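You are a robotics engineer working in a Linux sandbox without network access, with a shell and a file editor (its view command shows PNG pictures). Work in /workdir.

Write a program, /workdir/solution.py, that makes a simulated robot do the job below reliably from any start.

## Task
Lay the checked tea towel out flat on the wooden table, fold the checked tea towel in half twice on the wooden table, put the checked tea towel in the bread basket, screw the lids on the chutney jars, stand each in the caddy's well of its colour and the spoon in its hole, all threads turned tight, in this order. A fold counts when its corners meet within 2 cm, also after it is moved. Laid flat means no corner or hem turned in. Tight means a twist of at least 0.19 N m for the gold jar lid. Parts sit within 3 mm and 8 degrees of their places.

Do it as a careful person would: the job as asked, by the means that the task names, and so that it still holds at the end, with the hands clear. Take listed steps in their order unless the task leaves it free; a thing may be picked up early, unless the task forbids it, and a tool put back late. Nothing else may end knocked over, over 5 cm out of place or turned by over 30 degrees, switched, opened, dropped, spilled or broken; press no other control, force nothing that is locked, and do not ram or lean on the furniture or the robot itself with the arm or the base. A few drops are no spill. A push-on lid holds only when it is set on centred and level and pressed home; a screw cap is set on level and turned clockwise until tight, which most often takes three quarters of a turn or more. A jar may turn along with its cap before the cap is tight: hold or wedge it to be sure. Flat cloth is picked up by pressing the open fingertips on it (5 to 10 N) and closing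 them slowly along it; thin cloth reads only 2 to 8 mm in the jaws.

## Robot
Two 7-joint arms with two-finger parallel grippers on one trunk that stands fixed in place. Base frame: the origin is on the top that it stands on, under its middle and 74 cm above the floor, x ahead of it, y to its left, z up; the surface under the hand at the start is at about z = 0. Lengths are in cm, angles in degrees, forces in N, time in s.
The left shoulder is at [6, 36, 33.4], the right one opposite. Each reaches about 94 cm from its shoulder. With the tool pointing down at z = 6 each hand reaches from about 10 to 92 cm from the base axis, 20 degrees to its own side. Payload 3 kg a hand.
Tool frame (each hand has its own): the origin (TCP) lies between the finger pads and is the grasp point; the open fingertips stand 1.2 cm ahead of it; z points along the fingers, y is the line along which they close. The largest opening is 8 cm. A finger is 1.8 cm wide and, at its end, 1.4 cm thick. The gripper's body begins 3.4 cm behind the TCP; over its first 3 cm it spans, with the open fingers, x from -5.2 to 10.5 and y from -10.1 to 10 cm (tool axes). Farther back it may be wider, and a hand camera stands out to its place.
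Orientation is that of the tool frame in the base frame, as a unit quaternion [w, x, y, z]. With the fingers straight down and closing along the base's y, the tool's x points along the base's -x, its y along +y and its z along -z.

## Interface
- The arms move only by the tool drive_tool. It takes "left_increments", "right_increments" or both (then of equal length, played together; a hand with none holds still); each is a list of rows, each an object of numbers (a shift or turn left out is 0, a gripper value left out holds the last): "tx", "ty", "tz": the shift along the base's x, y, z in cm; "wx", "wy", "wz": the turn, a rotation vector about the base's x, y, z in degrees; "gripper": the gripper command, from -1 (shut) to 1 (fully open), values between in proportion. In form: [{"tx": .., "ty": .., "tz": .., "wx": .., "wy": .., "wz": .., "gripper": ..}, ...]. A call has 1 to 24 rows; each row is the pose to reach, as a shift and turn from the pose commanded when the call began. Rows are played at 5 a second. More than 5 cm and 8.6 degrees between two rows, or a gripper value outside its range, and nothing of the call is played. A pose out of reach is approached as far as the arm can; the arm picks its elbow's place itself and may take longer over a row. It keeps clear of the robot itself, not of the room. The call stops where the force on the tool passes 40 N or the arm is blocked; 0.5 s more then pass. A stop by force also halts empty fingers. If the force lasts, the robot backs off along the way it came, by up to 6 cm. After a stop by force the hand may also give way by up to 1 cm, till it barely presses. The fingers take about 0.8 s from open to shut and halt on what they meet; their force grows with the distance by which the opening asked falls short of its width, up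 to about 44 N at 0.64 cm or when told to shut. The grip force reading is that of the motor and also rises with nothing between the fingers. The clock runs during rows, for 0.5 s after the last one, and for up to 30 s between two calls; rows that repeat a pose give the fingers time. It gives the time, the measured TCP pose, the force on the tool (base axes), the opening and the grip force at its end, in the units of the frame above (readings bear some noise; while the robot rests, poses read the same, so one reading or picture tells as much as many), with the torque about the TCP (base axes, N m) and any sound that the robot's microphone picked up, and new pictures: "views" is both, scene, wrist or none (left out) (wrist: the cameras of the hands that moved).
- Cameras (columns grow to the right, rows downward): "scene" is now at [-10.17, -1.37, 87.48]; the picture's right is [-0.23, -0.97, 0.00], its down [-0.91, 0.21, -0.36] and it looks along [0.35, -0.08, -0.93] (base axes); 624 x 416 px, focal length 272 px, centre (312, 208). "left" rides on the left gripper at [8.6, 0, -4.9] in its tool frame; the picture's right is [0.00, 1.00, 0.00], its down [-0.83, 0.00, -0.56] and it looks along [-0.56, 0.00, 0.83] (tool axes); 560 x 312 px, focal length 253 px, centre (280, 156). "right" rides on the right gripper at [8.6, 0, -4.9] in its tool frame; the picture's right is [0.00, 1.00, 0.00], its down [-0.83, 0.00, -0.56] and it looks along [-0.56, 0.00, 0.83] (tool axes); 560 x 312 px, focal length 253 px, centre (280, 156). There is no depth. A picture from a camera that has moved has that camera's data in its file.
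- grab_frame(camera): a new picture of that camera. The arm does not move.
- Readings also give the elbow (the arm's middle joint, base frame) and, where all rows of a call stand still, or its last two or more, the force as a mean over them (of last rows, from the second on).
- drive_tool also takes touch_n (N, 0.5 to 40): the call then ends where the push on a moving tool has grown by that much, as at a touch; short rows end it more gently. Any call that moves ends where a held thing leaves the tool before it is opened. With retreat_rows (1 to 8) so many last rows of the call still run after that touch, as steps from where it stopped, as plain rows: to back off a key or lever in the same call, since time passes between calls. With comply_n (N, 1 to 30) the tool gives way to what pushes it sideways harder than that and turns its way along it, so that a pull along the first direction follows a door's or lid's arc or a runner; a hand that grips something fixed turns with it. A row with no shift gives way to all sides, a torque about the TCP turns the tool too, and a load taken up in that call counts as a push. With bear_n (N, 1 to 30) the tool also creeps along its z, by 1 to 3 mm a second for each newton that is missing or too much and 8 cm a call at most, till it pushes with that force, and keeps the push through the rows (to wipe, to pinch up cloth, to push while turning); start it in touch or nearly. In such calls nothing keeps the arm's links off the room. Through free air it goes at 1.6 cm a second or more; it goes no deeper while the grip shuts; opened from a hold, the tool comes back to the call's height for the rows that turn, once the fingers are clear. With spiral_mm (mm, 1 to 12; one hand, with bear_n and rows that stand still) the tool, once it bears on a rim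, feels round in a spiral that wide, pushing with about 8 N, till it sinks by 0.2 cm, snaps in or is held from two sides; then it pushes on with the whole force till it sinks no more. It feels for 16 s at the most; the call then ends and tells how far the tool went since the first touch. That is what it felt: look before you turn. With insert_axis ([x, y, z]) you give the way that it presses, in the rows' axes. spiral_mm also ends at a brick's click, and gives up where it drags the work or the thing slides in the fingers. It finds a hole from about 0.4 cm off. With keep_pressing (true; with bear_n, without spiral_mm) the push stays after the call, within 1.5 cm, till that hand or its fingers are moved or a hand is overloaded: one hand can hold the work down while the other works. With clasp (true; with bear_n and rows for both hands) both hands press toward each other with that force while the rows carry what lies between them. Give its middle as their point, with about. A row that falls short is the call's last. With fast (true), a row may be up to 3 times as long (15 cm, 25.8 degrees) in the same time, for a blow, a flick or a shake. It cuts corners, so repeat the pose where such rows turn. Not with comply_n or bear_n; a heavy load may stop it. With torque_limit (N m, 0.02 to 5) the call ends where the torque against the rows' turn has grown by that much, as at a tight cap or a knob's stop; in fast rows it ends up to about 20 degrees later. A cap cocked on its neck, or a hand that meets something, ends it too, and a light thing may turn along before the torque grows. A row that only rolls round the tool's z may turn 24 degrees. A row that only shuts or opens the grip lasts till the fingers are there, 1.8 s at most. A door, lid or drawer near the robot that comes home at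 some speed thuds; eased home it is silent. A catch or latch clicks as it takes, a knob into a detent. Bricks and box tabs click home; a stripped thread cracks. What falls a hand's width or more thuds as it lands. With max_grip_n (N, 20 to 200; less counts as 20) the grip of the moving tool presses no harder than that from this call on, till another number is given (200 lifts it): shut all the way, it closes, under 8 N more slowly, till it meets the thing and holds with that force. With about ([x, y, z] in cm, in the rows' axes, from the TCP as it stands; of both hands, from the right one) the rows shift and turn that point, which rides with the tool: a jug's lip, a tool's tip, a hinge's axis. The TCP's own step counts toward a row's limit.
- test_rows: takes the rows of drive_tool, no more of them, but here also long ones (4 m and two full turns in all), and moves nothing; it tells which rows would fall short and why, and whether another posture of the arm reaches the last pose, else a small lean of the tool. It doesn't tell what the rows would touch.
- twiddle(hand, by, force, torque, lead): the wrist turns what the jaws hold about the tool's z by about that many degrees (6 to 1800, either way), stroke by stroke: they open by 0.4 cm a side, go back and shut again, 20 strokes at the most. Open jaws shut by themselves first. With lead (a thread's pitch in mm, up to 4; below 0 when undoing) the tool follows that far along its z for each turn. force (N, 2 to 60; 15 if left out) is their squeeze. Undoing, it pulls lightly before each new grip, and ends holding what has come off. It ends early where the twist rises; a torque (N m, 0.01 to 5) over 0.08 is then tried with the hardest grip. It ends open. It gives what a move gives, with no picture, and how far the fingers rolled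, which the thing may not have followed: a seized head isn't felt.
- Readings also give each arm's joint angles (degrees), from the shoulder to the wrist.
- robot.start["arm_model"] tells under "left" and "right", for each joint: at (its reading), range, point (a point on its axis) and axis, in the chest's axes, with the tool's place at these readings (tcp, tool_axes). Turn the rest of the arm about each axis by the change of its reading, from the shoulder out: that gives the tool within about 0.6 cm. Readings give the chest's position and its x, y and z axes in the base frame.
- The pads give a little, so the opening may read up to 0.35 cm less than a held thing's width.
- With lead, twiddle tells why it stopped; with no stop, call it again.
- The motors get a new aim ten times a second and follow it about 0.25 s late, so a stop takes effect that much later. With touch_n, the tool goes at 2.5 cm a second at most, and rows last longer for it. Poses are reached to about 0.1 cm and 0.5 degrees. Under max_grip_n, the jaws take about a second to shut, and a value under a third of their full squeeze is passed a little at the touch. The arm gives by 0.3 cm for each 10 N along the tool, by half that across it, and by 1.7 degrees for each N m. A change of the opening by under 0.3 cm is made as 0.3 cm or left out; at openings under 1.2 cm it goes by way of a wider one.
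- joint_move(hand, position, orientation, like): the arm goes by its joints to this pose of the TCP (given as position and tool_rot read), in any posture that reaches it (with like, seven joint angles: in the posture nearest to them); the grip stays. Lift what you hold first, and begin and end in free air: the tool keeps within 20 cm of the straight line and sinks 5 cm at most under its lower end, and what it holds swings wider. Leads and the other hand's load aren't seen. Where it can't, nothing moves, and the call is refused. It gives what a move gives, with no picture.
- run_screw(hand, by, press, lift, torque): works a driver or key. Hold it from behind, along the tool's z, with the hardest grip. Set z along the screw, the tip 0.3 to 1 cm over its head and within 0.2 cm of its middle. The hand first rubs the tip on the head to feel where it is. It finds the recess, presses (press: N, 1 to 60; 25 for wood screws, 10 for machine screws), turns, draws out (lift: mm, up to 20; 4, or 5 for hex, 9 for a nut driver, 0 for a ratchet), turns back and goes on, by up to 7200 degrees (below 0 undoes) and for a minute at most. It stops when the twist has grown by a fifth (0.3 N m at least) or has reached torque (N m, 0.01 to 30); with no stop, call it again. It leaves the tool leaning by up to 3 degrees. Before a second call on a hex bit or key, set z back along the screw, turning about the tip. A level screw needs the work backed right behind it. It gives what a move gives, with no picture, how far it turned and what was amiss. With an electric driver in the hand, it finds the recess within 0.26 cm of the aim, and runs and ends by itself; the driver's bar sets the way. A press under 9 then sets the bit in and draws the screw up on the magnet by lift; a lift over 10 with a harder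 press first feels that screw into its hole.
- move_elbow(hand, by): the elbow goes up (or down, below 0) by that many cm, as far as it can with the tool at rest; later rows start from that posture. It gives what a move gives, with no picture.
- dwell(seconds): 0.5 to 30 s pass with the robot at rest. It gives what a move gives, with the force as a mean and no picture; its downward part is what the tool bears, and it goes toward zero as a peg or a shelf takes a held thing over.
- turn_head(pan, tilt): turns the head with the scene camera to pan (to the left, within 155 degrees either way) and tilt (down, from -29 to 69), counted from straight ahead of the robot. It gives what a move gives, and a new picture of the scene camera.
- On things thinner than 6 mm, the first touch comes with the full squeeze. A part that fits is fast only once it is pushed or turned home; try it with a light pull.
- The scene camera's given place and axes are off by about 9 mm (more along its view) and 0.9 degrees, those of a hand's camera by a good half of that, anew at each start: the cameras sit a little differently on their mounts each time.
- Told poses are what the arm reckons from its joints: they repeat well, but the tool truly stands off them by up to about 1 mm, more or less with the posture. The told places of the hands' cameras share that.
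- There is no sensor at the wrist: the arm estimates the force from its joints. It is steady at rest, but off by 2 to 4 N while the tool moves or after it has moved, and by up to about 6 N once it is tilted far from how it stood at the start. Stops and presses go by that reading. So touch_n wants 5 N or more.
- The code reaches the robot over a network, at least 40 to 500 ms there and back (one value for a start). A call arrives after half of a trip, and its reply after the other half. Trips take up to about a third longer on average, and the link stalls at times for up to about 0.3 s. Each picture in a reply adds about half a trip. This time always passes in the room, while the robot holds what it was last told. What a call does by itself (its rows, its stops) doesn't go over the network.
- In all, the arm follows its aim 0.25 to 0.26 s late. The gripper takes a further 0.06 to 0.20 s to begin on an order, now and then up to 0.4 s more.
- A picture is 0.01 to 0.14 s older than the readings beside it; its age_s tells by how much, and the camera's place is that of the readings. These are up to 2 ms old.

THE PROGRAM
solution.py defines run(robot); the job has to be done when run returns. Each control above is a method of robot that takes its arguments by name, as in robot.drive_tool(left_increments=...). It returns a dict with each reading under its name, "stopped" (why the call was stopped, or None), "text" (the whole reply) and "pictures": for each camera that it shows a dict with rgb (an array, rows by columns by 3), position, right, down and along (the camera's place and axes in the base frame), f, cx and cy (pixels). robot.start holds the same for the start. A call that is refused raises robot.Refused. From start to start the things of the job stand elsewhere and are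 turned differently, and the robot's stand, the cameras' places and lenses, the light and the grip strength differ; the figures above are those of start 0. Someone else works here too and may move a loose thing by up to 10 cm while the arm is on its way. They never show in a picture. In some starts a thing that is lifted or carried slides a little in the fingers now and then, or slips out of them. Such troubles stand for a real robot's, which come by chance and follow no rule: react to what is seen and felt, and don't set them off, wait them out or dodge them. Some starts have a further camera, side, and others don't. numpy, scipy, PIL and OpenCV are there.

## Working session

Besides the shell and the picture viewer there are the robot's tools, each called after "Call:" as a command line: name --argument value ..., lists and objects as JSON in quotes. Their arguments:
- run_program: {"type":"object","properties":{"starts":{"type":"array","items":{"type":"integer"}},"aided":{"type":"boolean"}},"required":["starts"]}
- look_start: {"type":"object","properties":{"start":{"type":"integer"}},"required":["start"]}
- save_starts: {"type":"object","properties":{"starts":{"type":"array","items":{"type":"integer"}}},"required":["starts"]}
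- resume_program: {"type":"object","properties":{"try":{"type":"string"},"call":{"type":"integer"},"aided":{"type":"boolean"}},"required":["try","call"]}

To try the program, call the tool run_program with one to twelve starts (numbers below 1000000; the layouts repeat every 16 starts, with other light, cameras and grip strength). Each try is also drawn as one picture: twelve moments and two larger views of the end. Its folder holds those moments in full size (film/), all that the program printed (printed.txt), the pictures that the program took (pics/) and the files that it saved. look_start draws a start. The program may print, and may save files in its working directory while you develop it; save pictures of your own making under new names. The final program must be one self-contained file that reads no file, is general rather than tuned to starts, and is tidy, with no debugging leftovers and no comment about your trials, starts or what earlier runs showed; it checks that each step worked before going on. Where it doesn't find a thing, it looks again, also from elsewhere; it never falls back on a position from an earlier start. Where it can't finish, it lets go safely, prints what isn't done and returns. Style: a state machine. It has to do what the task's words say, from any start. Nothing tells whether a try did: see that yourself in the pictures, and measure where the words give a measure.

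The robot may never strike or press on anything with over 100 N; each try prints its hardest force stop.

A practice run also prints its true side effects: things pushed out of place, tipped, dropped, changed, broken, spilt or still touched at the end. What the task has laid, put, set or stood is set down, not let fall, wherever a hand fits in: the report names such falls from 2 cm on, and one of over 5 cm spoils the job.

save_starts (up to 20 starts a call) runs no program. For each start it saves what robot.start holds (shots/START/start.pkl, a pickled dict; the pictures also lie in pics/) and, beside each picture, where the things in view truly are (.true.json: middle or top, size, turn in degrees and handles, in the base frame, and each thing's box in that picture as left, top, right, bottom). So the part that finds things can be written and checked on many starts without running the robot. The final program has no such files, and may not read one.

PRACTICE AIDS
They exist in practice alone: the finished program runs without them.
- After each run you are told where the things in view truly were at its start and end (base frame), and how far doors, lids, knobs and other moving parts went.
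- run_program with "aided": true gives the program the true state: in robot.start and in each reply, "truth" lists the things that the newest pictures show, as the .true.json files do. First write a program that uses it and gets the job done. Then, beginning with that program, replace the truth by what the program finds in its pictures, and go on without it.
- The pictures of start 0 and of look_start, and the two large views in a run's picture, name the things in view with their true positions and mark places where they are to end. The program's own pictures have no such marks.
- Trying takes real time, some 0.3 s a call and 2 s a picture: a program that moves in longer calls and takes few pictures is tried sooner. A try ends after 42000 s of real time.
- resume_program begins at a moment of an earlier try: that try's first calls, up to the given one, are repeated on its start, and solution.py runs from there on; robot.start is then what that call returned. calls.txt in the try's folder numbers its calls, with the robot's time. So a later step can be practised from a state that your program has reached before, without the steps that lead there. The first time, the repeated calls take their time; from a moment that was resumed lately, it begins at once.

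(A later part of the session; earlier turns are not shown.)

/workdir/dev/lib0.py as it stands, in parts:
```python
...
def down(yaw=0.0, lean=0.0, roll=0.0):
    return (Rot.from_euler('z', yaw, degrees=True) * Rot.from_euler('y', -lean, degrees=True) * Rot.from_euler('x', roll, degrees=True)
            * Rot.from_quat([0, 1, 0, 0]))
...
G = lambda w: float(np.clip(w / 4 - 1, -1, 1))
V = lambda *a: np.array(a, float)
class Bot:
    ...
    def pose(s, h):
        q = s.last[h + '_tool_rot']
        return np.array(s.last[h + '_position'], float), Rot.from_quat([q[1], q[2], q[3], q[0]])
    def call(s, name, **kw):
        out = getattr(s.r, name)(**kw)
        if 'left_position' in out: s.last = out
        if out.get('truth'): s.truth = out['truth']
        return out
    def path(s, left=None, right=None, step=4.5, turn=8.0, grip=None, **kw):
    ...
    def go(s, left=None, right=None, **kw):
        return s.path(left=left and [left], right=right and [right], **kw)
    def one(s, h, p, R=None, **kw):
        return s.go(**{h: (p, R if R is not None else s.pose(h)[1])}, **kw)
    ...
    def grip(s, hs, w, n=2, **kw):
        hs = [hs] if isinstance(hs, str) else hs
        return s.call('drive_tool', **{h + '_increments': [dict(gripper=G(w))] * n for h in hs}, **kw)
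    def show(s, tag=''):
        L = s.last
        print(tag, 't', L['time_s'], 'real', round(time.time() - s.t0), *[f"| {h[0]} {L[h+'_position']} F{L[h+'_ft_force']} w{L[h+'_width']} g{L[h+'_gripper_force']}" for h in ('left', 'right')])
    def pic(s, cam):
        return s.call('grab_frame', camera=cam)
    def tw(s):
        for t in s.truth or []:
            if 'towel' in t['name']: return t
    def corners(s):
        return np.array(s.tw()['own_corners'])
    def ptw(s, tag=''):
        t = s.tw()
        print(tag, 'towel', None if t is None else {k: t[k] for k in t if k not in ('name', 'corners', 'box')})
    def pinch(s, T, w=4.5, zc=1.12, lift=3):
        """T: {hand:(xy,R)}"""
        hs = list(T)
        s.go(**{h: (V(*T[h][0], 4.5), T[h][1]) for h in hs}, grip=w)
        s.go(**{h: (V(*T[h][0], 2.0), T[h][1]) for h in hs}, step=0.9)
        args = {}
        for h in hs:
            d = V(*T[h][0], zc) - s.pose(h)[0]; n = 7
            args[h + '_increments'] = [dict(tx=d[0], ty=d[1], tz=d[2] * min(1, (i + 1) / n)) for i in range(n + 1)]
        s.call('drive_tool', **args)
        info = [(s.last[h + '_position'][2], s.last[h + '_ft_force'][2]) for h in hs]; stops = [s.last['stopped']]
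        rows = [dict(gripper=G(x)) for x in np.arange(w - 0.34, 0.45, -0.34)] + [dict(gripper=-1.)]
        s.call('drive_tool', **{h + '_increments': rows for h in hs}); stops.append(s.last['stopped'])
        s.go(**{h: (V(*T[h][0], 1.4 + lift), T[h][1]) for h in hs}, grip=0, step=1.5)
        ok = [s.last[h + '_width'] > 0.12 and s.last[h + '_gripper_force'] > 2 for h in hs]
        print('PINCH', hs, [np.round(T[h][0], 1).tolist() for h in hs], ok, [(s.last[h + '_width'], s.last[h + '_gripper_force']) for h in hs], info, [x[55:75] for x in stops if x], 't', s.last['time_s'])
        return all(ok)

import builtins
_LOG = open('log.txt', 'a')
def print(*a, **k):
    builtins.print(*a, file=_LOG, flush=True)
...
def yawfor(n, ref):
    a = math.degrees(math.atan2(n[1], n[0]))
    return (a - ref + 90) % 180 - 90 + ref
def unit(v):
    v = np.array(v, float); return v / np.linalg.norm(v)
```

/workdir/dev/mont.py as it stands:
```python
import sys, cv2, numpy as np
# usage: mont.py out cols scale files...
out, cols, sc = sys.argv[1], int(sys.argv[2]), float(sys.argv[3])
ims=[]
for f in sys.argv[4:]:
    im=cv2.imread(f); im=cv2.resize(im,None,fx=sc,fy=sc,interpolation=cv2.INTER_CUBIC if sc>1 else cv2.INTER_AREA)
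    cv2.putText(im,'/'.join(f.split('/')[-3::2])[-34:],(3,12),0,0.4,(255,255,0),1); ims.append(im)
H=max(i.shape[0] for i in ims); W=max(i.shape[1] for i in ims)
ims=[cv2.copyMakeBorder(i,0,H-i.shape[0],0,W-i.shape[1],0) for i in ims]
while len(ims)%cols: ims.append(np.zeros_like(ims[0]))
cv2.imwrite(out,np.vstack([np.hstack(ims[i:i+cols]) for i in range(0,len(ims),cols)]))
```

View /workdir/start0/pics/000_scene.png

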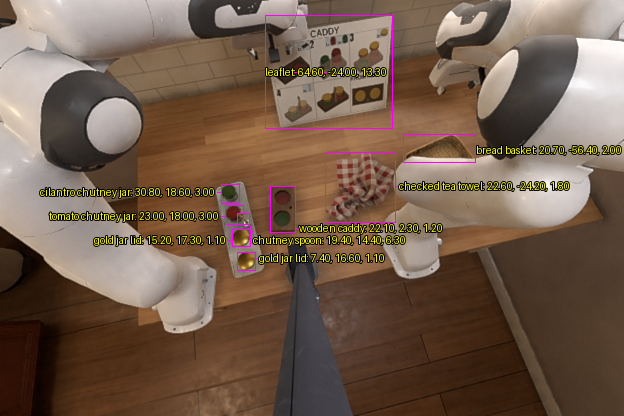

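View /workdir/runs/012_start3/film.png

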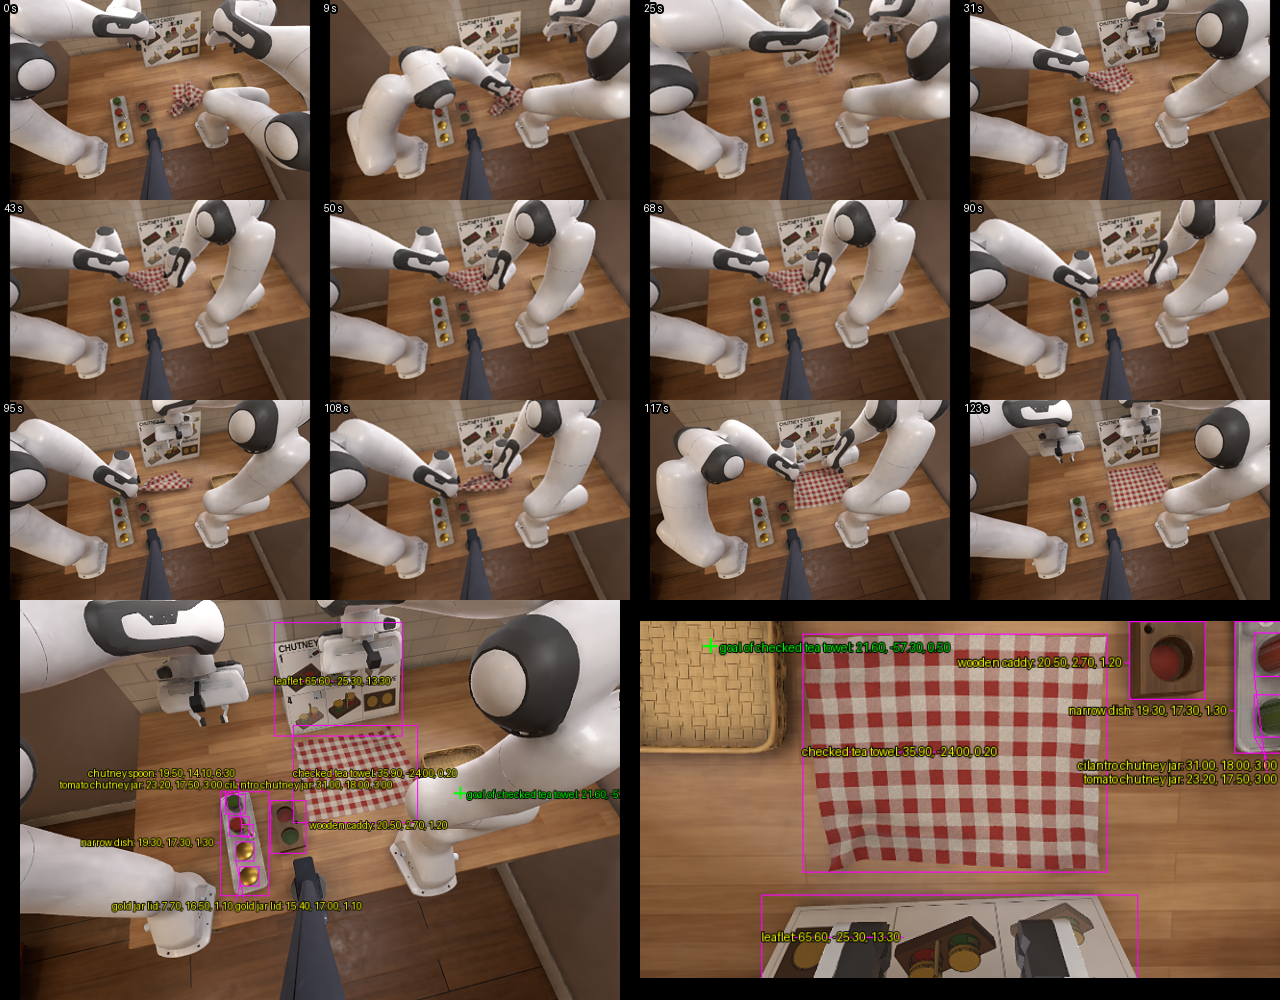

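```bash
cd /workdir && ls shots/0 shots/0/pics && cat shots/0/pics/*scene*.true.json | head -c 6000; echo; cat runs/012_start3/printed.txt | head -50; cat runs/012_start3/calls.txt | cut -c1-160
```

```text
shots/0:
pics
start.pkl

shots/0/pics:
000_left.json
000_left.png
000_left.true.json
000_right.json
000_right.png
000_right.true.json
000_scene.json
000_scene.png
000_scene.true.json
{"time_s": 0.0, "things": [{"name": "checked tea towel", "centre": [22.6, -24.2, 1.8], "corners": [[16.7, -30.6, 1.6], [27.2, -39.4, 1.0], [36.9, -20.6, 0.1], [18.7, -11.8, 0.1]], "top_z": 6.3, "own_corners": [[19.6, -16.6, 0.1], [14.1, -22.2, 2.0], [29.0, -35.4, 0.3], [36.9, -20.6, 0.1]], "lies_open": 0.31, "box": [325, 152, 395, 222]}, {"name": "wooden table", "top": [36.9, -26.2, 0.0], "size": [153.4, 82.0], "yaw": -90.0}, {"name": "wooden caddy", "centre": [22.1, 2.3, 1.2], "size": [8.0, 15.6, 2.4], "yaw": -101.0, "tilt": 0, "foot_top_z": [0.0, 2.4], "box": [270, 186, 295, 232]}, {"name": "cilantro chutney jar", "centre": [30.8, 18.6, 3.0], "size": [5.2, 5.2, 5.2], "yaw": -85.0, "tilt": 0, "foot_top_z": [0.4, 5.6], "box": [221, 184, 239, 203]}, {"name": "tomato chutney jar", "centre": [23.0, 18.0, 3.0], "size": [5.2, 5.2, 5.2], "yaw": -85.0, "tilt": 0, "foot_top_z": [0.4, 5.6], "box": [225, 205, 243, 224]}, {"name": "chutney spoon", "centre": [19.4, 14.4, 6.3], "size": [2.1, 0.8, 11.9], "yaw": -85.0, "tilt": 0, "foot_top_z": [0.4, 12.3], "box": [237, 213, 249, 224]}, {"name": "gold jar lid", "centre": [15.2, 17.3, 1.1], "size": [5.4, 5.4, 1.4], "yaw": -85.0, "tilt": 0, "foot_top_z": [0.4, 1.8], "box": [232, 229, 250, 246]}, {"name": "gold jar lid", "centre": [7.4, 16.6, 1.1], "size": [5.4, 5.4, 1.4], "yaw": -85.0, "tilt": 0, "foot_top_z": [0.4, 1.8], "box": [237, 252, 255, 270]}, {"name":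 "bread basket", "centre": [20.7, -56.4, 2.0], "size": [23.0, 28.0, 4.0], "yaw": -77.0, "tilt": 0, "foot_top_z": [0.0, 4.0], "box": [403, 134, 475, 162]}, {"name": "leaflet", "centre": [64.6, -24.0, 13.3], "size": [42.0, 19.3, 26.5], "yaw": -90.0, "tilt": 0, "foot_top_z": [0.0, 26.5], "box": [265, 15, 392, 128]}]}
1 1.4 s drive_tool
2 1.6 s grab_frame
3 4.0 s drive_tool
4 5.0 s drive_tool
5 6.5 s drive_tool
6 8.8 s drive_tool
7 18.2 s drive_tool
8 19.5 s drive_tool
9 25.0 s drive_tool
10 28.2 s drive_tool
11 31.1 s drive_tool
12 31.3 s grab_frame
13 35.1 s drive_tool
14 36.0 s drive_tool
15 37.3 s drive_tool
16 39.6 s drive_tool
17 43.0 s drive_tool
18 44.1 s drive_tool
19 44.3 s grab_frame
20 45.4 s drive_tool
21 46.5 s drive_tool
22 47.8 s drive_tool
23 50.1 s drive_tool
24 60.7 s drive_tool
25 61.8 s drive_tool
26 62.0 s grab_frame
27 63.3 s drive_tool
28 64.2 s drive_tool
29 65.4 s drive_tool
30 67.7 s drive_tool
31 83.6 s drive_tool
32 85.2 s drive_tool
33 89.7 s drive_tool
34 91.3 s drive_tool
35 95.0 s drive_tool
36 95.3 s grab_frame
37 97.0 s drive_tool
38 98.1 s drive_tool
39 99.4 s drive_tool
40 101.7 s drive_tool
41 108.4 s drive_tool
42 109.5 s drive_tool
43 112.9 s drive_tool
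44 117.3 s drive_tool
45 119.6 s drive_tool
46 122.3 s drive_tool
```

```bash
cd /workdir && cat > dev/t8.py <<'EOF'
def run(robot):
    b=Bot(robot)
    b.go(left=([45,30,30],down(0)), right=([42,-56,30],down(0)))
    for p,R in (([50,30,25],down(180,-75)),([42,30,45],down(180,-75))):
        pass
    b.one('left',[50,30,22],down(0,70),views='wrist'); b.show()
    b.one('left',[48,30,45],down(0,70),views='wrist'); b.show()
    b.one('left',[48,10,45],down(0,60),views='wrist'); b.show()
    b.one('left',[62,25,18],down(-80,35),views='wrist'); b.show()
    b.one('left',[56,26,36],down(0,-30),views='wrist'); b.show()
    b.one('left',[35,50,25],down(0,0)); b.show()
    b.call('turn_head',pan=10,tilt=25)
    b.call('turn_head',pan=15,tilt=50)
EOF
cat dev/lib0.py dev/t8.py > solution.py
```

```text
(no output)
```

Call:
run_program --starts '[3]' --aided true

```text
start 3: the program ran to its end; ended at 24 s after 9 calls; force stops 0; side effects: none; picture: runs/013_start3/film.png
truly, at the start (base frame, cm): checked tea towel middle [22.6, -24.2, 1.8], its own corners [[19.6, -16.6, 0.1], [14.1, -22.2, 2.0], [29.0, -35.4, 0.3], [36.9, -20.6, 0.1]], 31% lying open; wooden table top [36.9, -26.2, 0.0], turned -90.0 degrees; wooden caddy middle [20.5, 2.7, 1.2], turned -87.0 degrees; cilantro chutney jar middle [31.0, 18.0, 3.0], turned -86.0 degrees; tomato chutney jar middle [23.2, 17.5, 3.0], turned -86.0 degrees; chutney spoon middle [19.5, 14.1, 6.3], turned -86.0 degrees; gold jar lid middle [15.4, 17.0, 1.1], turned -86.0 degrees; gold jar lid middle [7.7, 16.5, 1.1], turned -86.0 degrees; leaflet middle [65.6, -25.3, 13.3], turned -88.0 degrees; bread basket middle [21.6, -57.3, 2.0], turned -91.0 degrees
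truly, at the end (base frame, cm): checked tea towel middle [22.6, -24.2, 1.8], its own corners [[19.6, -16.6, 0.1], [14.1, -22.2, 2.0], [29.0, -35.4, 0.3], [36.9, -20.6, 0.1]], 31% lying open; wooden table top [36.9, -26.2, 0.0], turned -90.0 degrees; wooden caddy middle [20.5, 2.7, 1.2], turned -87.0 degrees; cilantro chutney jar middle [31.0, 18.0, 3.0], turned -86.0 degrees; tomato chutney jar middle [23.2, 17.5, 3.0], turned -86.0 degrees; chutney spoon middle [19.5, 14.1, 6.3], turned -86.0 degrees; gold jar lid middle [15.4, 17.0, 1.1], turned -86.0 degrees; gold jar lid middle [7.7, 16.5, 1.1], turned -86.0 degrees; bread basket middle [21.6, -57.3, 2.0], turned -91.0 degrees; narrow dish middle [19.3, 17.3, 1.3], turned -86.0 degrees; leaflet middle [65.6, -25.3, 13.3], turned -88.0 degrees
```

```bash
cd /workdir && cat runs/013_start3/log.txt; ls runs/013_start3/pics/*.png; python3 dev/mont.py /tmp/m.png 2 1 $(ls runs/013_start3/pics/*.png | grep -v 000_)
```

```text
 t 6.4 real 6 | l [50.02, 30.04, 21.97] F[-2.2, -1.7, 1.5] w8.01 g0.1 | r [41.96, -56.02, 30.0] F[-0.4, -0.1, -2.6] w8.01 g0.1
 t 8.4 real 9 | l [47.97, 29.97, 45.04] F[-2.0, -2.8, 0.8] w8.01 g0.0 | r [41.98, -56.03, 29.99] F[-0.2, 0.4, -2.2] w8.01 g0.0
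 t 10.9 real 11 | l [48.05, 10.13, 44.93] F[-1.3, -2.6, 0.6] w8.01 g0.0 | r [41.97, -56.03, 29.99] F[-0.4, 0.6, -2.1] w8.01 g0.0
 t 14.6 real 15 | l [61.98, 24.92, 18.01] F[-2.3, -1.1, 0.5] w8.01 g0.0 | r [41.97, -56.03, 30.0] F[-0.3, 0.6, -2.4] w8.01 g0.0
 t 18.1 real 19 | l [56.09, 26.01, 36.04] F[-0.6, -0.3, -0.7] w8.01 g0.0 | r [41.96, -56.05, 30.0] F[-0.4, 0.6, -1.6] w8.01 g0.0
 t 20.7 real 21 | l [34.95, 49.98, 25.03] F[-1.1, -0.3, 1.5] w8.01 g0.0 | r [42.01, -56.01, 30.03] F[-0.4, 0.2, -1.5] w8.01 g0.0
runs/013_start3/pics/000_left.png
runs/013_start3/pics/000_right.png
runs/013_start3/pics/000_scene.png
runs/013_start3/pics/002_left.png
runs/013_start3/pics/004_left.png
runs/013_start3/pics/005_left.png
runs/013_start3/pics/006_left.png
runs/013_start3/pics/008_left.png
runs/013_start3/pics/011_scene.png
runs/013_start3/pics/012_scene.png
```

View /tmp/m.png

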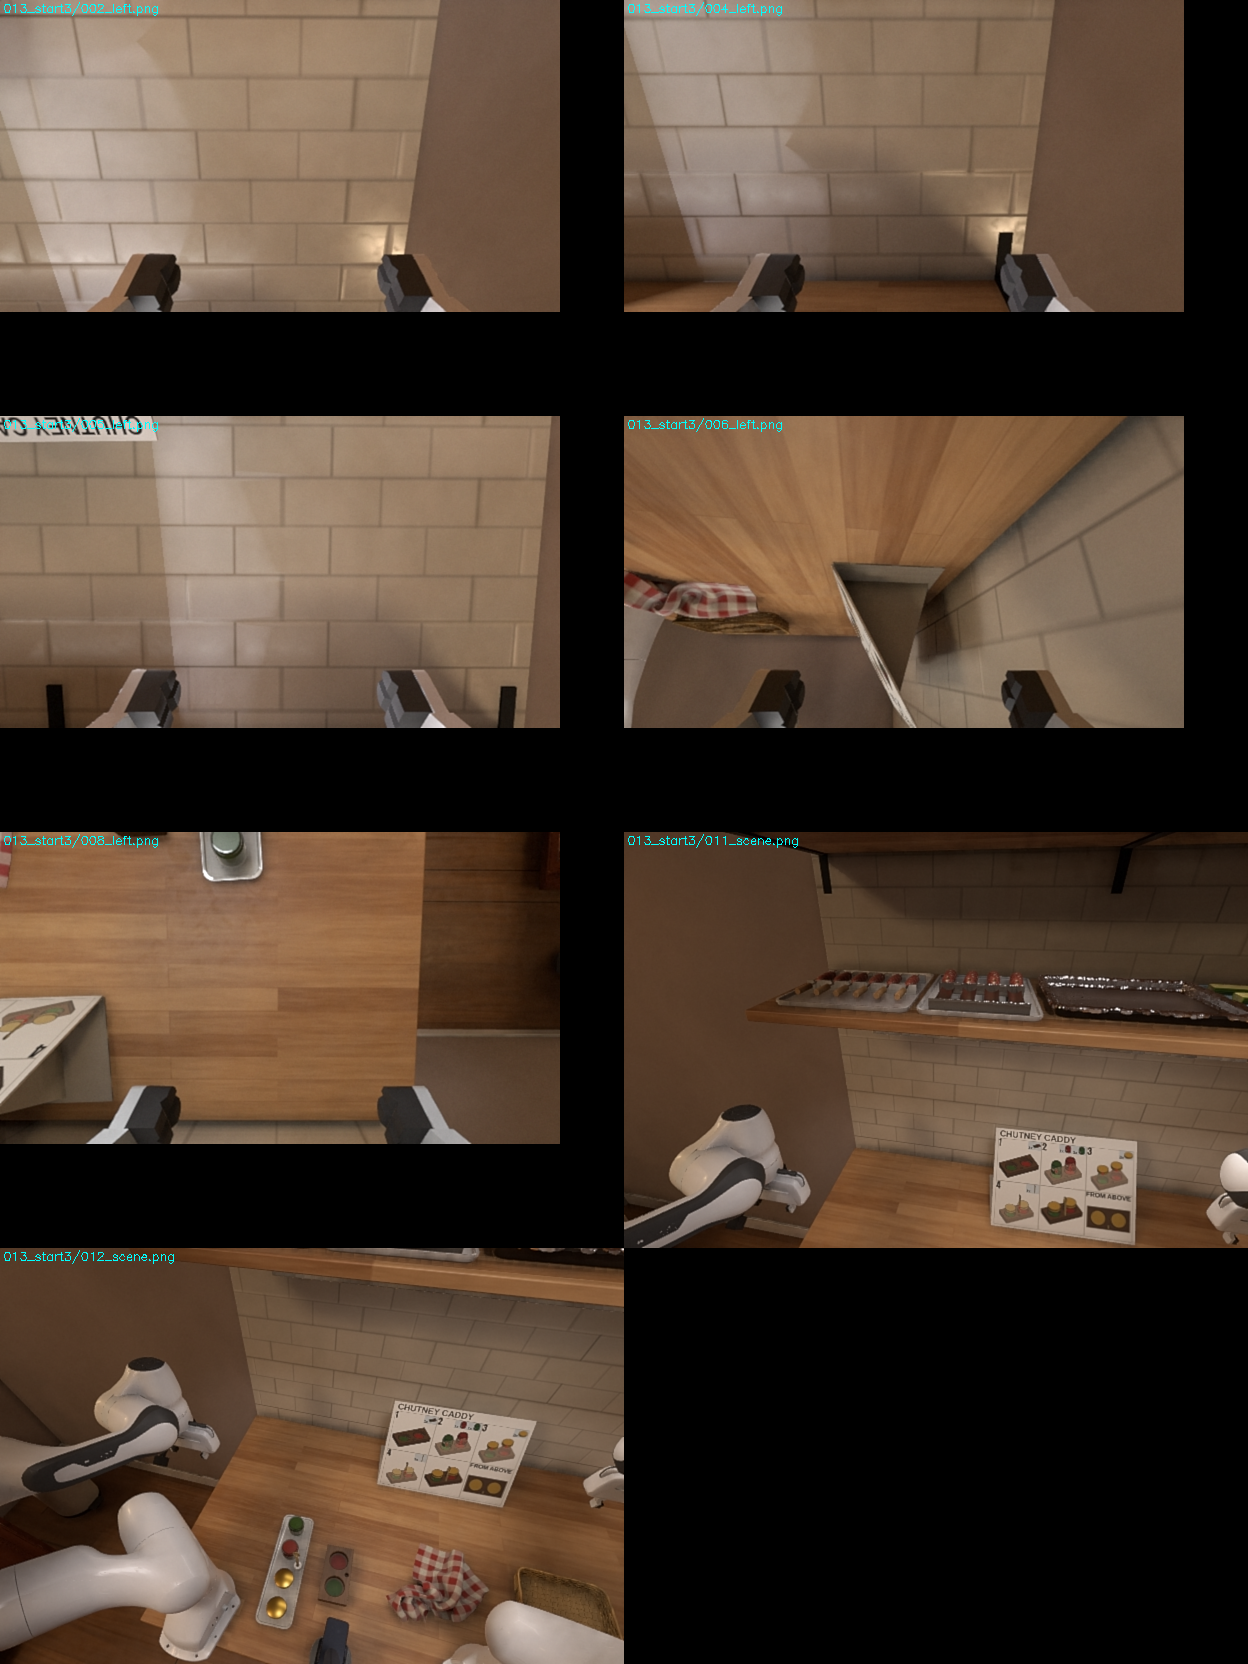

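```bash
cd /workdir && cat > dev/cam.py <<'EOF'
import json, numpy as np, cv2
def load(f):
    j=json.load(open(f[:-4]+'.json')); j=j.get('camera',j) if isinstance(j.get('camera'),dict) else j
    j['rgb']=cv2.imread(f)[...,::-1].copy(); return j
def ray(c,u,v):
    return np.array(c['position']), np.array(c['along'])+np.array(c['right'])*(u-c['cx'])/c['f']+np.array(c['down'])*(v-c['cy'])/c['f']
def hit(c,u,v,ax,val):
    p,d=ray(c,u,v); return np.round(p+d*(val-p[ax])/d[ax],1)
EOF
cat runs/013_start3/pics/004_left.json; python3 -c "
import sys; sys.path.insert(0,'dev')
from cam import *
d='runs/013_start3/pics/'
c=load(d+'008_left.png'); print('wall foot',hit(c,280,287,2,0),'edge',hit(c,420,100,2,0),hit(c,415,240,2,0),'leaflet',hit(c,104,164,2,0),hit(c,112,268,2,0),'tray',hit(c,232,48,2,2.5))
c=load(d+'004_left.png'); print('shelf under',hit(c,280,283,0,78),'bracket',hit(c,381,233,0,78))
c=load(d+'011_scene.png')
for z in (66,68,70,72): print(z,hit(c,125,186,2,z),hit(c,600,222,2,z))
print('tile edge',hit(c,214,200,0,78),hit(c,231,318,0,78))
"
```

```text
{"position": [40.39, 30.05, 38.71], "right": [-0.0001, 1.0, 0.0026], "down": [-0.2399, -0.0025, 0.9708], "along": [0.9708, -0.0004, 0.2399], "f": 253.4, "cx": 280.0, "cy": 156.0, "age_s": 0.031}wall foot [78.5 26.1  0. ] edge [44.6 50.3  0. ] [69.5 50.5  0. ] leaflet [55.9 -5.1  0. ] [74.9 -4.6  0. ] tray [36.7 18.2  2.5]
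shelf under [78.  30.  70.8] bracket [78.  46.7 61.2]
66 [58.9 64.  66. ] [ 57.3 -46.9  66. ]
68 [54.3 59.6 68. ] [ 52.8 -43.4  68. ]
70 [49.7 55.2 70. ] [ 48.3 -40.   70. ]
72 [45.1 50.7 72. ] [ 43.8 -36.5  72. ]
tile edge [78.  49.7 54.8] [78.  50.2  2.2]
```

```bash
cd /workdir
python3 -c "
import json,glob,numpy as np
for s in range(16):
    T={}
    for f in glob.glob(f'shots/{s}/pics/*.true.json'):
        for t in json.load(open(f))['things']: T[t['name']]=t
    def box(t):
        a=np.radians(t['yaw']); u=np.array([np.cos(a),np.sin(a)]); v=np.array([-u[1],u[0]]); c=np.array(t['centre'][:2])
        return [np.round(c+i*u*t['size'][0]/2+j*v*t['size'][1]/2,1).tolist() for i in(-1,1) for j in (-1,1)]
    print(s,'leaf',box(T['leaflet'])[:2] if 'leaflet' in T else None,'jar',T['cilantro chutney jar']['centre'][:2],T['cilantro chutney jar']['yaw'],'caddy',T['wooden caddy']['centre'][:2],T['wooden caddy']['yaw'],'bask',(T['bread basket']['centre'][:2],T['bread basket']['yaw']) if 'bread basket' in T else None, T['wooden table']['top'][:2], T['checked tea towel']['centre'][:2])
"
```

```text
0 leaf [[55.0, -3.0], [74.2, -3.0]] jar [30.8, 18.6] -85.0 caddy [22.1, 2.3] -101.0 bask ([20.7, -56.4], -77.0) [36.9, -26.2] [22.6, -24.2]
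1 leaf [[51.7, 0.5], [70.9, 2.5]] jar [30.9, 18.0] -93.0 caddy [23.9, 1.7] -74.0 bask ([16.4, -58.5], -92.0) [36.9, -26.2] [22.6, -24.2]
2 leaf [[53.1, -0.3], [72.4, -0.7]] jar [31.1, 20.7] -82.0 caddy [20.5, 4.9] -80.0 bask ([21.6, -57.0], -86.0) [36.9, -26.2] [22.6, -24.2]
3 leaf [[55.2, -4.6], [74.5, -4.0]] jar [31.0, 18.0] -86.0 caddy [20.5, 2.7] -87.0 bask ([21.6, -57.3], -91.0) [36.9, -26.2] [22.6, -24.2]
4 leaf [[55.0, 2.5], [74.4, 2.5]] jar [30.8, 17.1] -97.0 caddy [23.6, 2.9] -89.0 bask ([20.5, -56.4], -84.0) [36.9, -26.2] [22.6, -24.2]
5 leaf [[51.6, 0.6], [70.8, 2.3]] jar [31.1, 17.5] -90.0 caddy [19.7, 2.0] -118.0 bask ([17.9, -57.8], -83.0) [36.9, -26.2] [22.6, -24.2]
6 leaf [[52.3, -1.3], [71.5, -0.3]] jar [31.3, 18.7] -92.0 caddy [20.6, 4.2] -80.0 bask ([22.2, -57.5], -87.0) [36.9, -26.2] [22.6, -24.2]
7 leaf [[56.0, 2.2], [75.3, 0.9]] jar [30.9, 20.2] -84.0 caddy [18.1, 4.0] -104.0 bask ([18.5, -58.3], -86.0) [36.9, -26.2] [22.6, -24.2]
8 leaf [[57.4, -1.8], [76.7, -3.1]] jar [31.3, 21.7] -84.0 caddy [23.3, 1.8] -78.0 bask ([20.0, -59.3], -90.0) [36.9, -26.2] [22.6, -24.2]
9 leaf [[50.3, -6.5], [69.3, -3.4]] jar [31.1, 17.5] -90.0 caddy [20.8, 2.0] -101.0 bask ([21.0, -57.7], -86.0) [36.9, -26.2] [22.6, -24.2]
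10 leaf [[55.8, -2.0], [75.1, -1.4]] jar [31.3, 16.7] -95.0 caddy [24.1, 3.7] -100.0 bask ([21.6, -58.2], -94.0) [36.9, -26.2] [22.6, -24.2]
11 leaf [[56.5, -2.3], [75.8, -2.7]] jar [31.3, 18.0] -89.0 caddy [23.4, 5.2] -102.0 bask ([20.9, -57.5], -90.0) [36.9, -26.2] [22.6, -24.2]
12 leaf [[56.9, 0.1], [76.2, -0.5]] jar [31.1, 17.5] -90.0 caddy [22.7, 3.1] -76.0 bask ([22.8, -56.3], -83.0) [36.9, -26.2] [22.6, -24.2]
13 leaf [[55.0, -2.9], [74.2, -4.9]] jar [30.9, 23.8] -78.0 caddy [21.2, 2.3] -99.0 bask ([20.9, -58.8], -92.0) [36.9, -26.2] [22.6, -24.2]
14 leaf [[54.3, -1.1], [73.5, -0.1]] jar [31.3, 21.0] -84.0 caddy [21.1, 2.8] -120.0 bask ([19.6, -56.9], -84.0) [36.9, -26.2] [22.6, -24.2]
15 leaf [[52.7, 0.3], [72.0, 0.9]] jar [31.1, 17.5] -90.0 caddy [20.0, 4.3] -101.0 bask ([20.7, -57.3], -81.0) [36.9, -26.2] [22.6, -24.2]
```

```bash
cd /workdir && python3 - <<'EOF'
s=open('dev/lib0.py').read()
a=s.index('    def pinch('); b=s.index('import builtins')
new='''    def pinch(s, T, w=4.5, z0=1.4, press=0.25, lift=3, n=7):
        """T: {hand:(xy,R)}"""
        hs = list(T); stops = []
        s.go(**{h: (V(*T[h][0], z0 + 2.5), T[h][1]) for h in hs}, grip=w)
        args = {}
        for h in hs:
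            d = V(*T[h][0], 0) - s.pose(h)[0]
            args[h + '_increments'] = [dict(tx=d[0], ty=d[1], tz=d[2] + z0 + z) for z in (1.5, .8, .45, .3, .2, .1, 0, -press * .4, -press * .8, -press, -press)]
        s.call('drive_tool', **args); stops.append(s.last['stopped'])
        info = [(s.last[h + '_position'][2], s.last[h + '_ft_force'][2]) for h in hs]
        dz = {h: float(np.clip(s.last[h + '_position'][2] - z0, -0.15, 0.6)) for h in hs}
        ws = list(np.linspace(w, 0, n + 1)[1:]) + [0, 0]
        for k in range(3):
            s.call('drive_tool', **{h + '_increments': [dict(gripper=G(x), tz=dz[h], tx=0.001 * i) for i, x in enumerate(ws)] for h in hs}); stops.append(s.last['stopped'])
            if not s.last['stopped'] or max(s.last[h + '_width'] for h in hs) < 0.8: break
            ws = [x for x in ws if x < max(s.last[h + '_width'] for h in hs) - .3] + [0]; dz = {h: -0.15 for h in hs}
        info.append([(s.last[h + '_position'][2], s.last[h + '_ft_force'][2], s.last[h + '_width'], s.last[h + '_gripper_force']) for h in hs])
        s.go(**{h: (V(*T[h][0], z0 + lift), T[h][1]) for h in hs}, grip=0, step=1.5)
        ok = [s.last[h + '_width'] > 0.1 and s.last[h + '_gripper_force'] > 2 for h in hs]
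        print('PINCH', hs, [np.round(T[h][0], 1).tolist() for h in hs], ok, [(s.last[h + '_width'], s.last[h + '_gripper_force']) for h in hs], info, [x[:90] for x in stops if x], 't', s.last['time_s'])
        return all(ok)

'''
open('dev/lib0.py','w').write(s[:a]+new+s[b:])
EOF
cat > dev/t9.py <<'EOF'
def grab(b,h,fn,ref):
    for k in range(3):
        b.pic('scene')
        t,d=fn(); p=t[:2]+(3.3+0.5*k)*d; R=down(yawfor(d,ref))
        b.one(h,[p[0],p[1],9],R,grip=4.5+0.5*k)
        if b.pinch({h:(p,R)},4.5+0.5*k): return True
    raise SystemExit
def flatten(b):
    b.call('turn_head',pan=15,tilt=55)
    b.go(left=([38,-5,30],down(0)), right=([42,-56,30],down(0)))
    grab(b,'left',lambda:(b.corners()[3],unit([-1,-1.05])),0)
    H=down(-55,40)
    b.path(left=[([33,-22,25],down(-55,20)),([38,-27,53],H),([42,-5,53],down(-50,45)),([50,6,48],down(-50,40)),([50,26,33],down(-70,20)),([50,46,18],down(-90))],step=4,grip=0); b.show()
    b.path(right=[([42,-20,32],down(0)),([50,12,28],down(30,-20))],views='wrist'); b.ptw('trail')
    grab(b,'right',lambda:(b.corners()[1],unit(np.array(b.tw()['centre'])[:2]-b.corners()[1][:2])),90)
    R=down(90); H=down(-90)
    b.path(left=[([48,49,30],H),([40,49,30],H),([40,49,23],H),([64,49,3],H)],right=[([48,7,30],R),([40,7,30],R),([40,7,23],R),([64,8,3],down(90,10))],step=3.5,grip=0,views='scene'); b.show(); b.ptw('diag')
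    b.grip('right',4)
    b.path(right=[([62,8,12],R),([52,18,30],down(30,-20))],views='wrist'); b.ptw('laid')
    def fb():
        c=b.corners(); t=c[0]; return t,unit(unit(c[1]-t)[:2]+unit(c[3]-t)[:2])
    if b.corners()[0][0]<39 or b.corners()[0][0]>55: raise SystemExit
    grab(b,'right',fb,20)
    R=down(45); H=down(-45)
    b.path(left=[([55,47,25],H),([48,45,36],H)],right=[([48,16,25],R),([48,11,36],R)],step=4,grip=0,views='scene'); b.show(); b.ptw('edge')
    b.path(left=[([40,45,34],H),([40,45,28],H),([66,45,3],H)],right=[([40,11,34],R),([40,11,28],R),([66,11,3],down(45,10))],step=3,views='scene'); b.show(); b.ptw('down')
    b.grip(['left','right'],4)
    b.path(left=[([66,45,12],H),([60,30,38],down(0,-30))],right=[([65,11,12],down(45,10)),([42,-15,32],down(30))],views='both'); b.show(); b.ptw('flat')
def run(robot):
    try: flatten(Bot(robot))
    except SystemExit: print('abort')
EOF
cat dev/lib0.py dev/t9.py > solution.py
```

```text
(no output)
```

Call:
run_program --starts '[0,1,3,4,7,9]' --aided true

```text
start 0: the program ran to its end; ended at 91 s after 30 calls; force stops 0; side effects: none; picture: runs/014_start0/film.png
truly, at the start (base frame, cm): checked tea towel middle [22.6, -24.2, 1.8], its own corners [[19.6, -16.6, 0.1], [14.1, -22.2, 2.0], [29.0, -35.4, 0.3], [36.9, -20.6, 0.1]], 31% lying open; wooden table top [36.9, -26.2, 0.0], turned -90.0 degrees; wooden caddy middle [22.1, 2.3, 1.2], turned -101.0 degrees; cilantro chutney jar middle [30.8, 18.6, 3.0], turned -85.0 degrees; tomato chutney jar middle [23.0, 18.0, 3.0], turned -85.0 degrees; chutney spoon middle [19.4, 14.4, 6.3], turned -85.0 degrees; gold jar lid middle [15.2, 17.3, 1.1], turned -85.0 degrees; gold jar lid middle [7.4, 16.6, 1.1], turned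 -85.0 degrees; bread basket middle [20.7, -56.4, 2.0], turned -77.0 degrees; leaflet middle [64.6, -24.0, 13.3], turned -90.0 degrees
truly, at the end (base frame, cm): checked tea towel middle [64.0, 22.8, 1.1], its own corners [[63.2, 8.9, 1.1], [58.5, 14.4, 0.1], [46.7, 24.3, 0.3], [67.2, 46.2, 3.3]], 46% lying open; wooden table top [36.9, -26.2, 0.0], turned -90.0 degrees; wooden caddy middle [22.1, 2.3, 1.2], turned -101.0 degrees; cilantro chutney jar middle [30.8, 18.6, 3.0], turned -85.0 degrees; tomato chutney jar middle [23.0, 18.0, 3.0], turned -85.0 degrees; chutney spoon middle [19.4, 14.4, 6.3], turned -85.0 degrees; gold jar lid middle [15.2, 17.3, 1.1], turned -85.0 degrees; gold jar lid middle [7.4, 16.6, 1.1], turned -85.0 degrees; leaflet middle [66.4, -25.2, 13.3], turned -93.0 degrees

start 1: the program ran to its end; ended at 108 s after 42 calls; force stops 1, the hardest at 40 N; side effects: none; picture: runs/014_start1/film.png
truly, at the start (base frame, cm): checked tea towel middle [22.6, -24.2, 1.8], its own corners [[19.6, -16.6, 0.1], [14.1, -22.2, 2.0], [29.0, -35.4, 0.3], [36.9, -20.6, 0.1]], 31% lying open; wooden table top [36.9, -26.2, 0.0], turned -90.0 degrees; wooden caddy middle [23.9, 1.7, 1.2], turned -74.0 degrees; cilantro chutney jar middle [30.9, 18.0, 3.0], turned -93.0 degrees; tomato chutney jar middle [23.2, 18.5, 3.0], turned -93.0 degrees; chutney spoon middle [19.1, 15.5, 6.3], turned -93.0 degrees; gold jar lid middle [15.4, 18.9, 1.1], turned -93.0 degrees; gold jar lid middle [7.6, 19.4, 1.1], turned -93.0 degrees; leaflet middle [63.5, -19.4, 13.3], turned -84.0 degrees; bread basket middle [16.4, -58.5, 2.0], turned -92.0 degrees
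truly, at the end (base frame, cm): checked tea towel middle [55.4, 27.6, 0.4], its own corners [[63.3, 9.2, 0.2], [44.5, 8.4, 0.1], [38.3, 45.8, 0.4], [68.0, 44.2, 4.0]], 82% lying open; wooden table top [36.9, -26.2, 0.0], turned -90.0 degrees; wooden caddy middle [23.9, 1.7, 1.2], turned -74.0 degrees; cilantro chutney jar middle [30.9, 18.0, 3.0], turned -93.0 degrees; tomato chutney jar middle [23.2, 18.5, 3.0], turned -93.0 degrees; chutney spoon middle [19.1, 15.5, 6.3], turned -93.0 degrees; gold jar lid middle [15.4, 18.9, 1.1], turned -93.0 degrees; gold jar lid middle [7.6, 19.4, 1.1], turned -93.0 degrees; leaflet middle [67.2, -21.0, 13.3], turned -92.0 degrees

start 3: the program crashed; ended at 67 s after 30 calls; force stops 0; side effects: naan towel is still touched; picture: runs/014_start3/film.png
truly, at the start (base frame, cm): checked tea towel middle [22.6, -24.2, 1.8], its own corners [[19.6, -16.6, 0.1], [14.1, -22.2, 2.0], [29.0, -35.4, 0.3], [36.9, -20.6, 0.1]], 31% lying open; wooden table top [36.9, -26.2, 0.0], turned -90.0 degrees; wooden caddy middle [20.5, 2.7, 1.2], turned -87.0 degrees; cilantro chutney jar middle [31.0, 18.0, 3.0], turned -86.0 degrees; tomato chutney jar middle [23.2, 17.5, 3.0], turned -86.0 degrees; chutney spoon middle [19.5, 14.1, 6.3], turned -86.0 degrees; gold jar lid middle [15.4, 17.0, 1.1], turned -86.0 degrees; gold jar lid middle [7.7, 16.5, 1.1], turned -86.0 degrees; leaflet middle [65.6, -25.3, 13.3], turned -88.0 degrees; bread basket middle [21.6, -57.3, 2.0], turned -91.0 degrees
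truly, at the end (base frame, cm): checked tea towel middle [58.8, 29.6, 0.5], its own corners [[43.8, 21.1, 0.2], [66.6, 5.6, 1.2], [43.4, 36.3, 0.5], [63.4, 46.1, 2.9]], 53% lying open; wooden table top [36.9, -26.2, 0.0], turned -90.0 degrees; wooden caddy middle [20.5, 2.7, 1.2], turned -87.0 degrees; cilantro chutney jar middle [31.0, 18.0, 3.0], turned -86.0 degrees; tomato chutney jar middle [23.2, 17.5, 3.0], turned -86.0 degrees; chutney spoon middle [19.5, 14.1, 6.3], turned -86.0 degrees; gold jar lid middle [15.4, 17.0, 1.1], turned -86.0 degrees; gold jar lid middle [7.7, 16.5, 1.1], turned -86.0 degrees; narrow dish middle [19.3, 17.3, 1.3], turned -86.0 degrees
Traceback (most recent call last):
  File "solution.py", line 143, in run
    try: flatten(Bot(robot))
         ~~~~~~~^^^^^^^^^^^^
  File "solution.py", line 136, in flatten
    grab(b,'right',fb,20)
    ~~~~^^^^^^^^^^^^^^^^^
  File "solution.py", line 119, in grab
    if b.pinch({h:(p,R)},4.5+0.5*k): return True
       ~~~~~~~^^^^^^^^^^^^^^^^^^^^^
  File "solution.py", line 88, in pinch
    s.call('drive_tool', **args); stops.append(s.last['stopped'])
    ~~~~~~^^^^^^^^^^^^^^^^^^^^^^
  File "solution.py", line 22, in call
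    out = getattr(s.r, name)(**kw)
Refused: row 1 steps farther than a row can; nothing moved

start 4: the program ran to its end; ended at 57 s after 20 calls; force stops 0; side effects: naan towel is still touched; picture: runs/014_start4/film.png
truly, at the start (base frame, cm): checked tea towel middle [22.6, -24.2, 1.8], its own corners [[19.6, -16.6, 0.1], [14.1, -22.2, 2.0], [29.0, -35.4, 0.3], [36.9, -20.6, 0.1]], 31% lying open; wooden table top [36.9, -26.2, 0.0], turned -90.0 degrees; bread basket top [20.5, -56.4, 0.5], turned -84.0 degrees; wooden caddy middle [23.6, 2.9, 1.2], turned -89.0 degrees; cilantro chutney jar middle [30.8, 17.1, 3.0], turned -97.0 degrees; tomato chutney jar middle [23.0, 18.1, 3.0], turned -97.0 degrees; chutney spoon middle [18.8, 15.4, 6.3], turned -97.0 degrees; gold jar lid middle [15.3, 19.1, 1.1], turned -97.0 degrees; gold jar lid middle [7.6, 20.1, 1.1], turned -97.0 degrees; leaflet middle [64.7, -18.5, 13.3], turned -90.0 degrees; bread basket middle [20.5, -56.4, 2.0], turned -84.0 degrees
truly, at the end (base frame, cm): checked tea towel middle [59.7, 27.1, 1.4], its own corners [[57.9, 14.9, 2.2], [64.4, 5.5, 1.0], [62.8, 24.1, 0.2], [63.3, 46.4, 3.3]], 35% lying open; wooden table top [36.9, -26.2, 0.0], turned -90.0 degrees; bread basket top [20.5, -56.4, 0.5], turned -84.0 degrees; wooden caddy middle [23.6, 2.9, 1.2], turned -89.0 degrees; cilantro chutney jar middle [30.8, 17.1, 3.0], turned -97.0 degrees; tomato chutney jar middle [23.0, 18.1, 3.0], turned -97.0 degrees; chutney spoon middle [18.8, 15.4, 6.3], turned -97.0 degrees; gold jar lid middle [15.3, 19.1, 1.1], turned -97.0 degrees; gold jar lid middle [7.6, 20.1, 1.1], turned -97.0 degrees; narrow dish middle [19.2, 18.6, 1.3], turned -97.0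 degrees; leaflet middle [67.7, -18.8, 13.3], turned -95.0 degrees

start 7: the program ran to its end; ended at 61 s after 26 calls; force stops 0; side effects: naan towel is still touched; picture: runs/014_start7/film.png
truly, at the start (base frame, cm): checked tea towel middle [22.6, -24.2, 1.8], its own corners [[19.6, -16.6, 0.1], [14.1, -22.2, 2.0], [29.0, -35.4, 0.3], [36.9, -20.6, 0.1]], 31% lying open; wooden table top [36.9, -26.2, 0.0], turned -90.0 degrees; bread basket top [18.5, -58.3, 0.5], turned -86.0 degrees; wooden caddy middle [18.1, 4.0, 1.2], turned -104.0 degrees; cilantro chutney jar middle [30.9, 20.2, 3.0], turned -84.0 degrees; tomato chutney jar middle [23.2, 19.4, 3.0], turned -84.0 degrees; chutney spoon middle [19.6, 15.8, 6.3], turned -84.0 degrees; gold jar lid middle [15.4, 18.5, 1.1], turned -84.0 degrees; gold jar lid middle [7.7, 17.6, 1.1], turned -84.0 degrees; leaflet middle [64.2, -19.4, 13.3], turned -94.0 degrees; bread basket middle [18.5, -58.3, 2.0], turned -86.0 degrees
truly, at the end (base frame, cm): checked tea towel middle [61.7, 31.1, 0.7], its own corners [[67.0, 23.8, 2.2], [60.4, 8.6, 0.1], [46.8, 39.7, 0.3], [64.7, 46.0, 2.8]], 43% lying open; wooden table top [36.9, -26.2, 0.0], turned -90.0 degrees; bread basket top [18.5, -58.3, 0.5], turned -86.0 degrees; wooden caddy middle [18.1, 4.0, 1.2], turned -104.0 degrees; cilantro chutney jar middle [30.9, 20.2, 3.0], turned -84.0 degrees; tomato chutney jar middle [23.2, 19.4, 3.0], turned -84.0 degrees; chutney spoon middle [19.6, 15.8, 6.3], turned -84.0 degrees; gold jar lid middle [15.4, 18.5, 1.1], turned -84.0 degrees; gold jar lid middle [7.7, 17.6, 1.1], turned -84.0 degrees; long post middle [53.4, 28.0, -28.0], turned -90.0 degrees; leaflet middle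 [68.1, 21.0, -20.2], turned -90.0 degrees; narrow dish middle [19.3, 18.9, 1.3], turned -84.0 degrees

start 9: the program ran to its end; ended at 73 s after 30 calls; force stops 0; side effects: none; picture: runs/014_start9/film.png
truly, at the start (base frame, cm): checked tea towel middle [22.6, -24.2, 1.8], its own corners [[19.6, -16.6, 0.1], [14.1, -22.2, 2.0], [29.0, -35.4, 0.3], [36.9, -20.6, 0.1]], 31% lying open; wooden table top [36.9, -26.2, 0.0], turned -90.0 degrees; wooden caddy middle [20.8, 2.0, 1.2], turned -101.0 degrees; cilantro chutney jar middle [31.1, 17.5, 3.0], turned -90.0 degrees; tomato chutney jar middle [23.3, 17.5, 3.0], turned -90.0 degrees; chutney spoon middle [19.4, 14.3, 6.3], turned -90.0 degrees; gold jar lid middle [15.5, 17.5, 1.1], turned -90.0 degrees; gold jar lid middle [7.7, 17.5, 1.1], turned -90.0 degrees; leaflet middle [63.1, -25.7, 13.3], turned -81.0 degrees; bread basket middle [21.0, -57.7, 2.0], turned -86.0 degrees
truly, at the end (base frame, cm): checked tea towel middle [56.9, 25.9, 0.3], its own corners [[64.4, 10.0, 0.1], [46.1, 3.7, 0.1], [38.9, 42.4, 0.4], [68.1, 44.2, 4.2]], 82% lying open; wooden table top [36.9, -26.2, 0.0], turned -90.0 degrees; wooden caddy middle [20.8, 2.0, 1.2], turned -101.0 degrees; cilantro chutney jar middle [31.1, 17.5, 3.0], turned -90.0 degrees; tomato chutney jar middle [23.3, 17.5, 3.0], turned -90.0 degrees; chutney spoon middle [19.4, 14.3, 6.3], turned -90.0 degrees; gold jar lid middle [15.5, 17.5, 1.1], turned -90.0 degrees; gold jar lid middle [7.7, 17.5, 1.1], turned -90.0 degrees; leaflet middle [64.2, -26.6, 13.3], turned -83.0 degrees
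```

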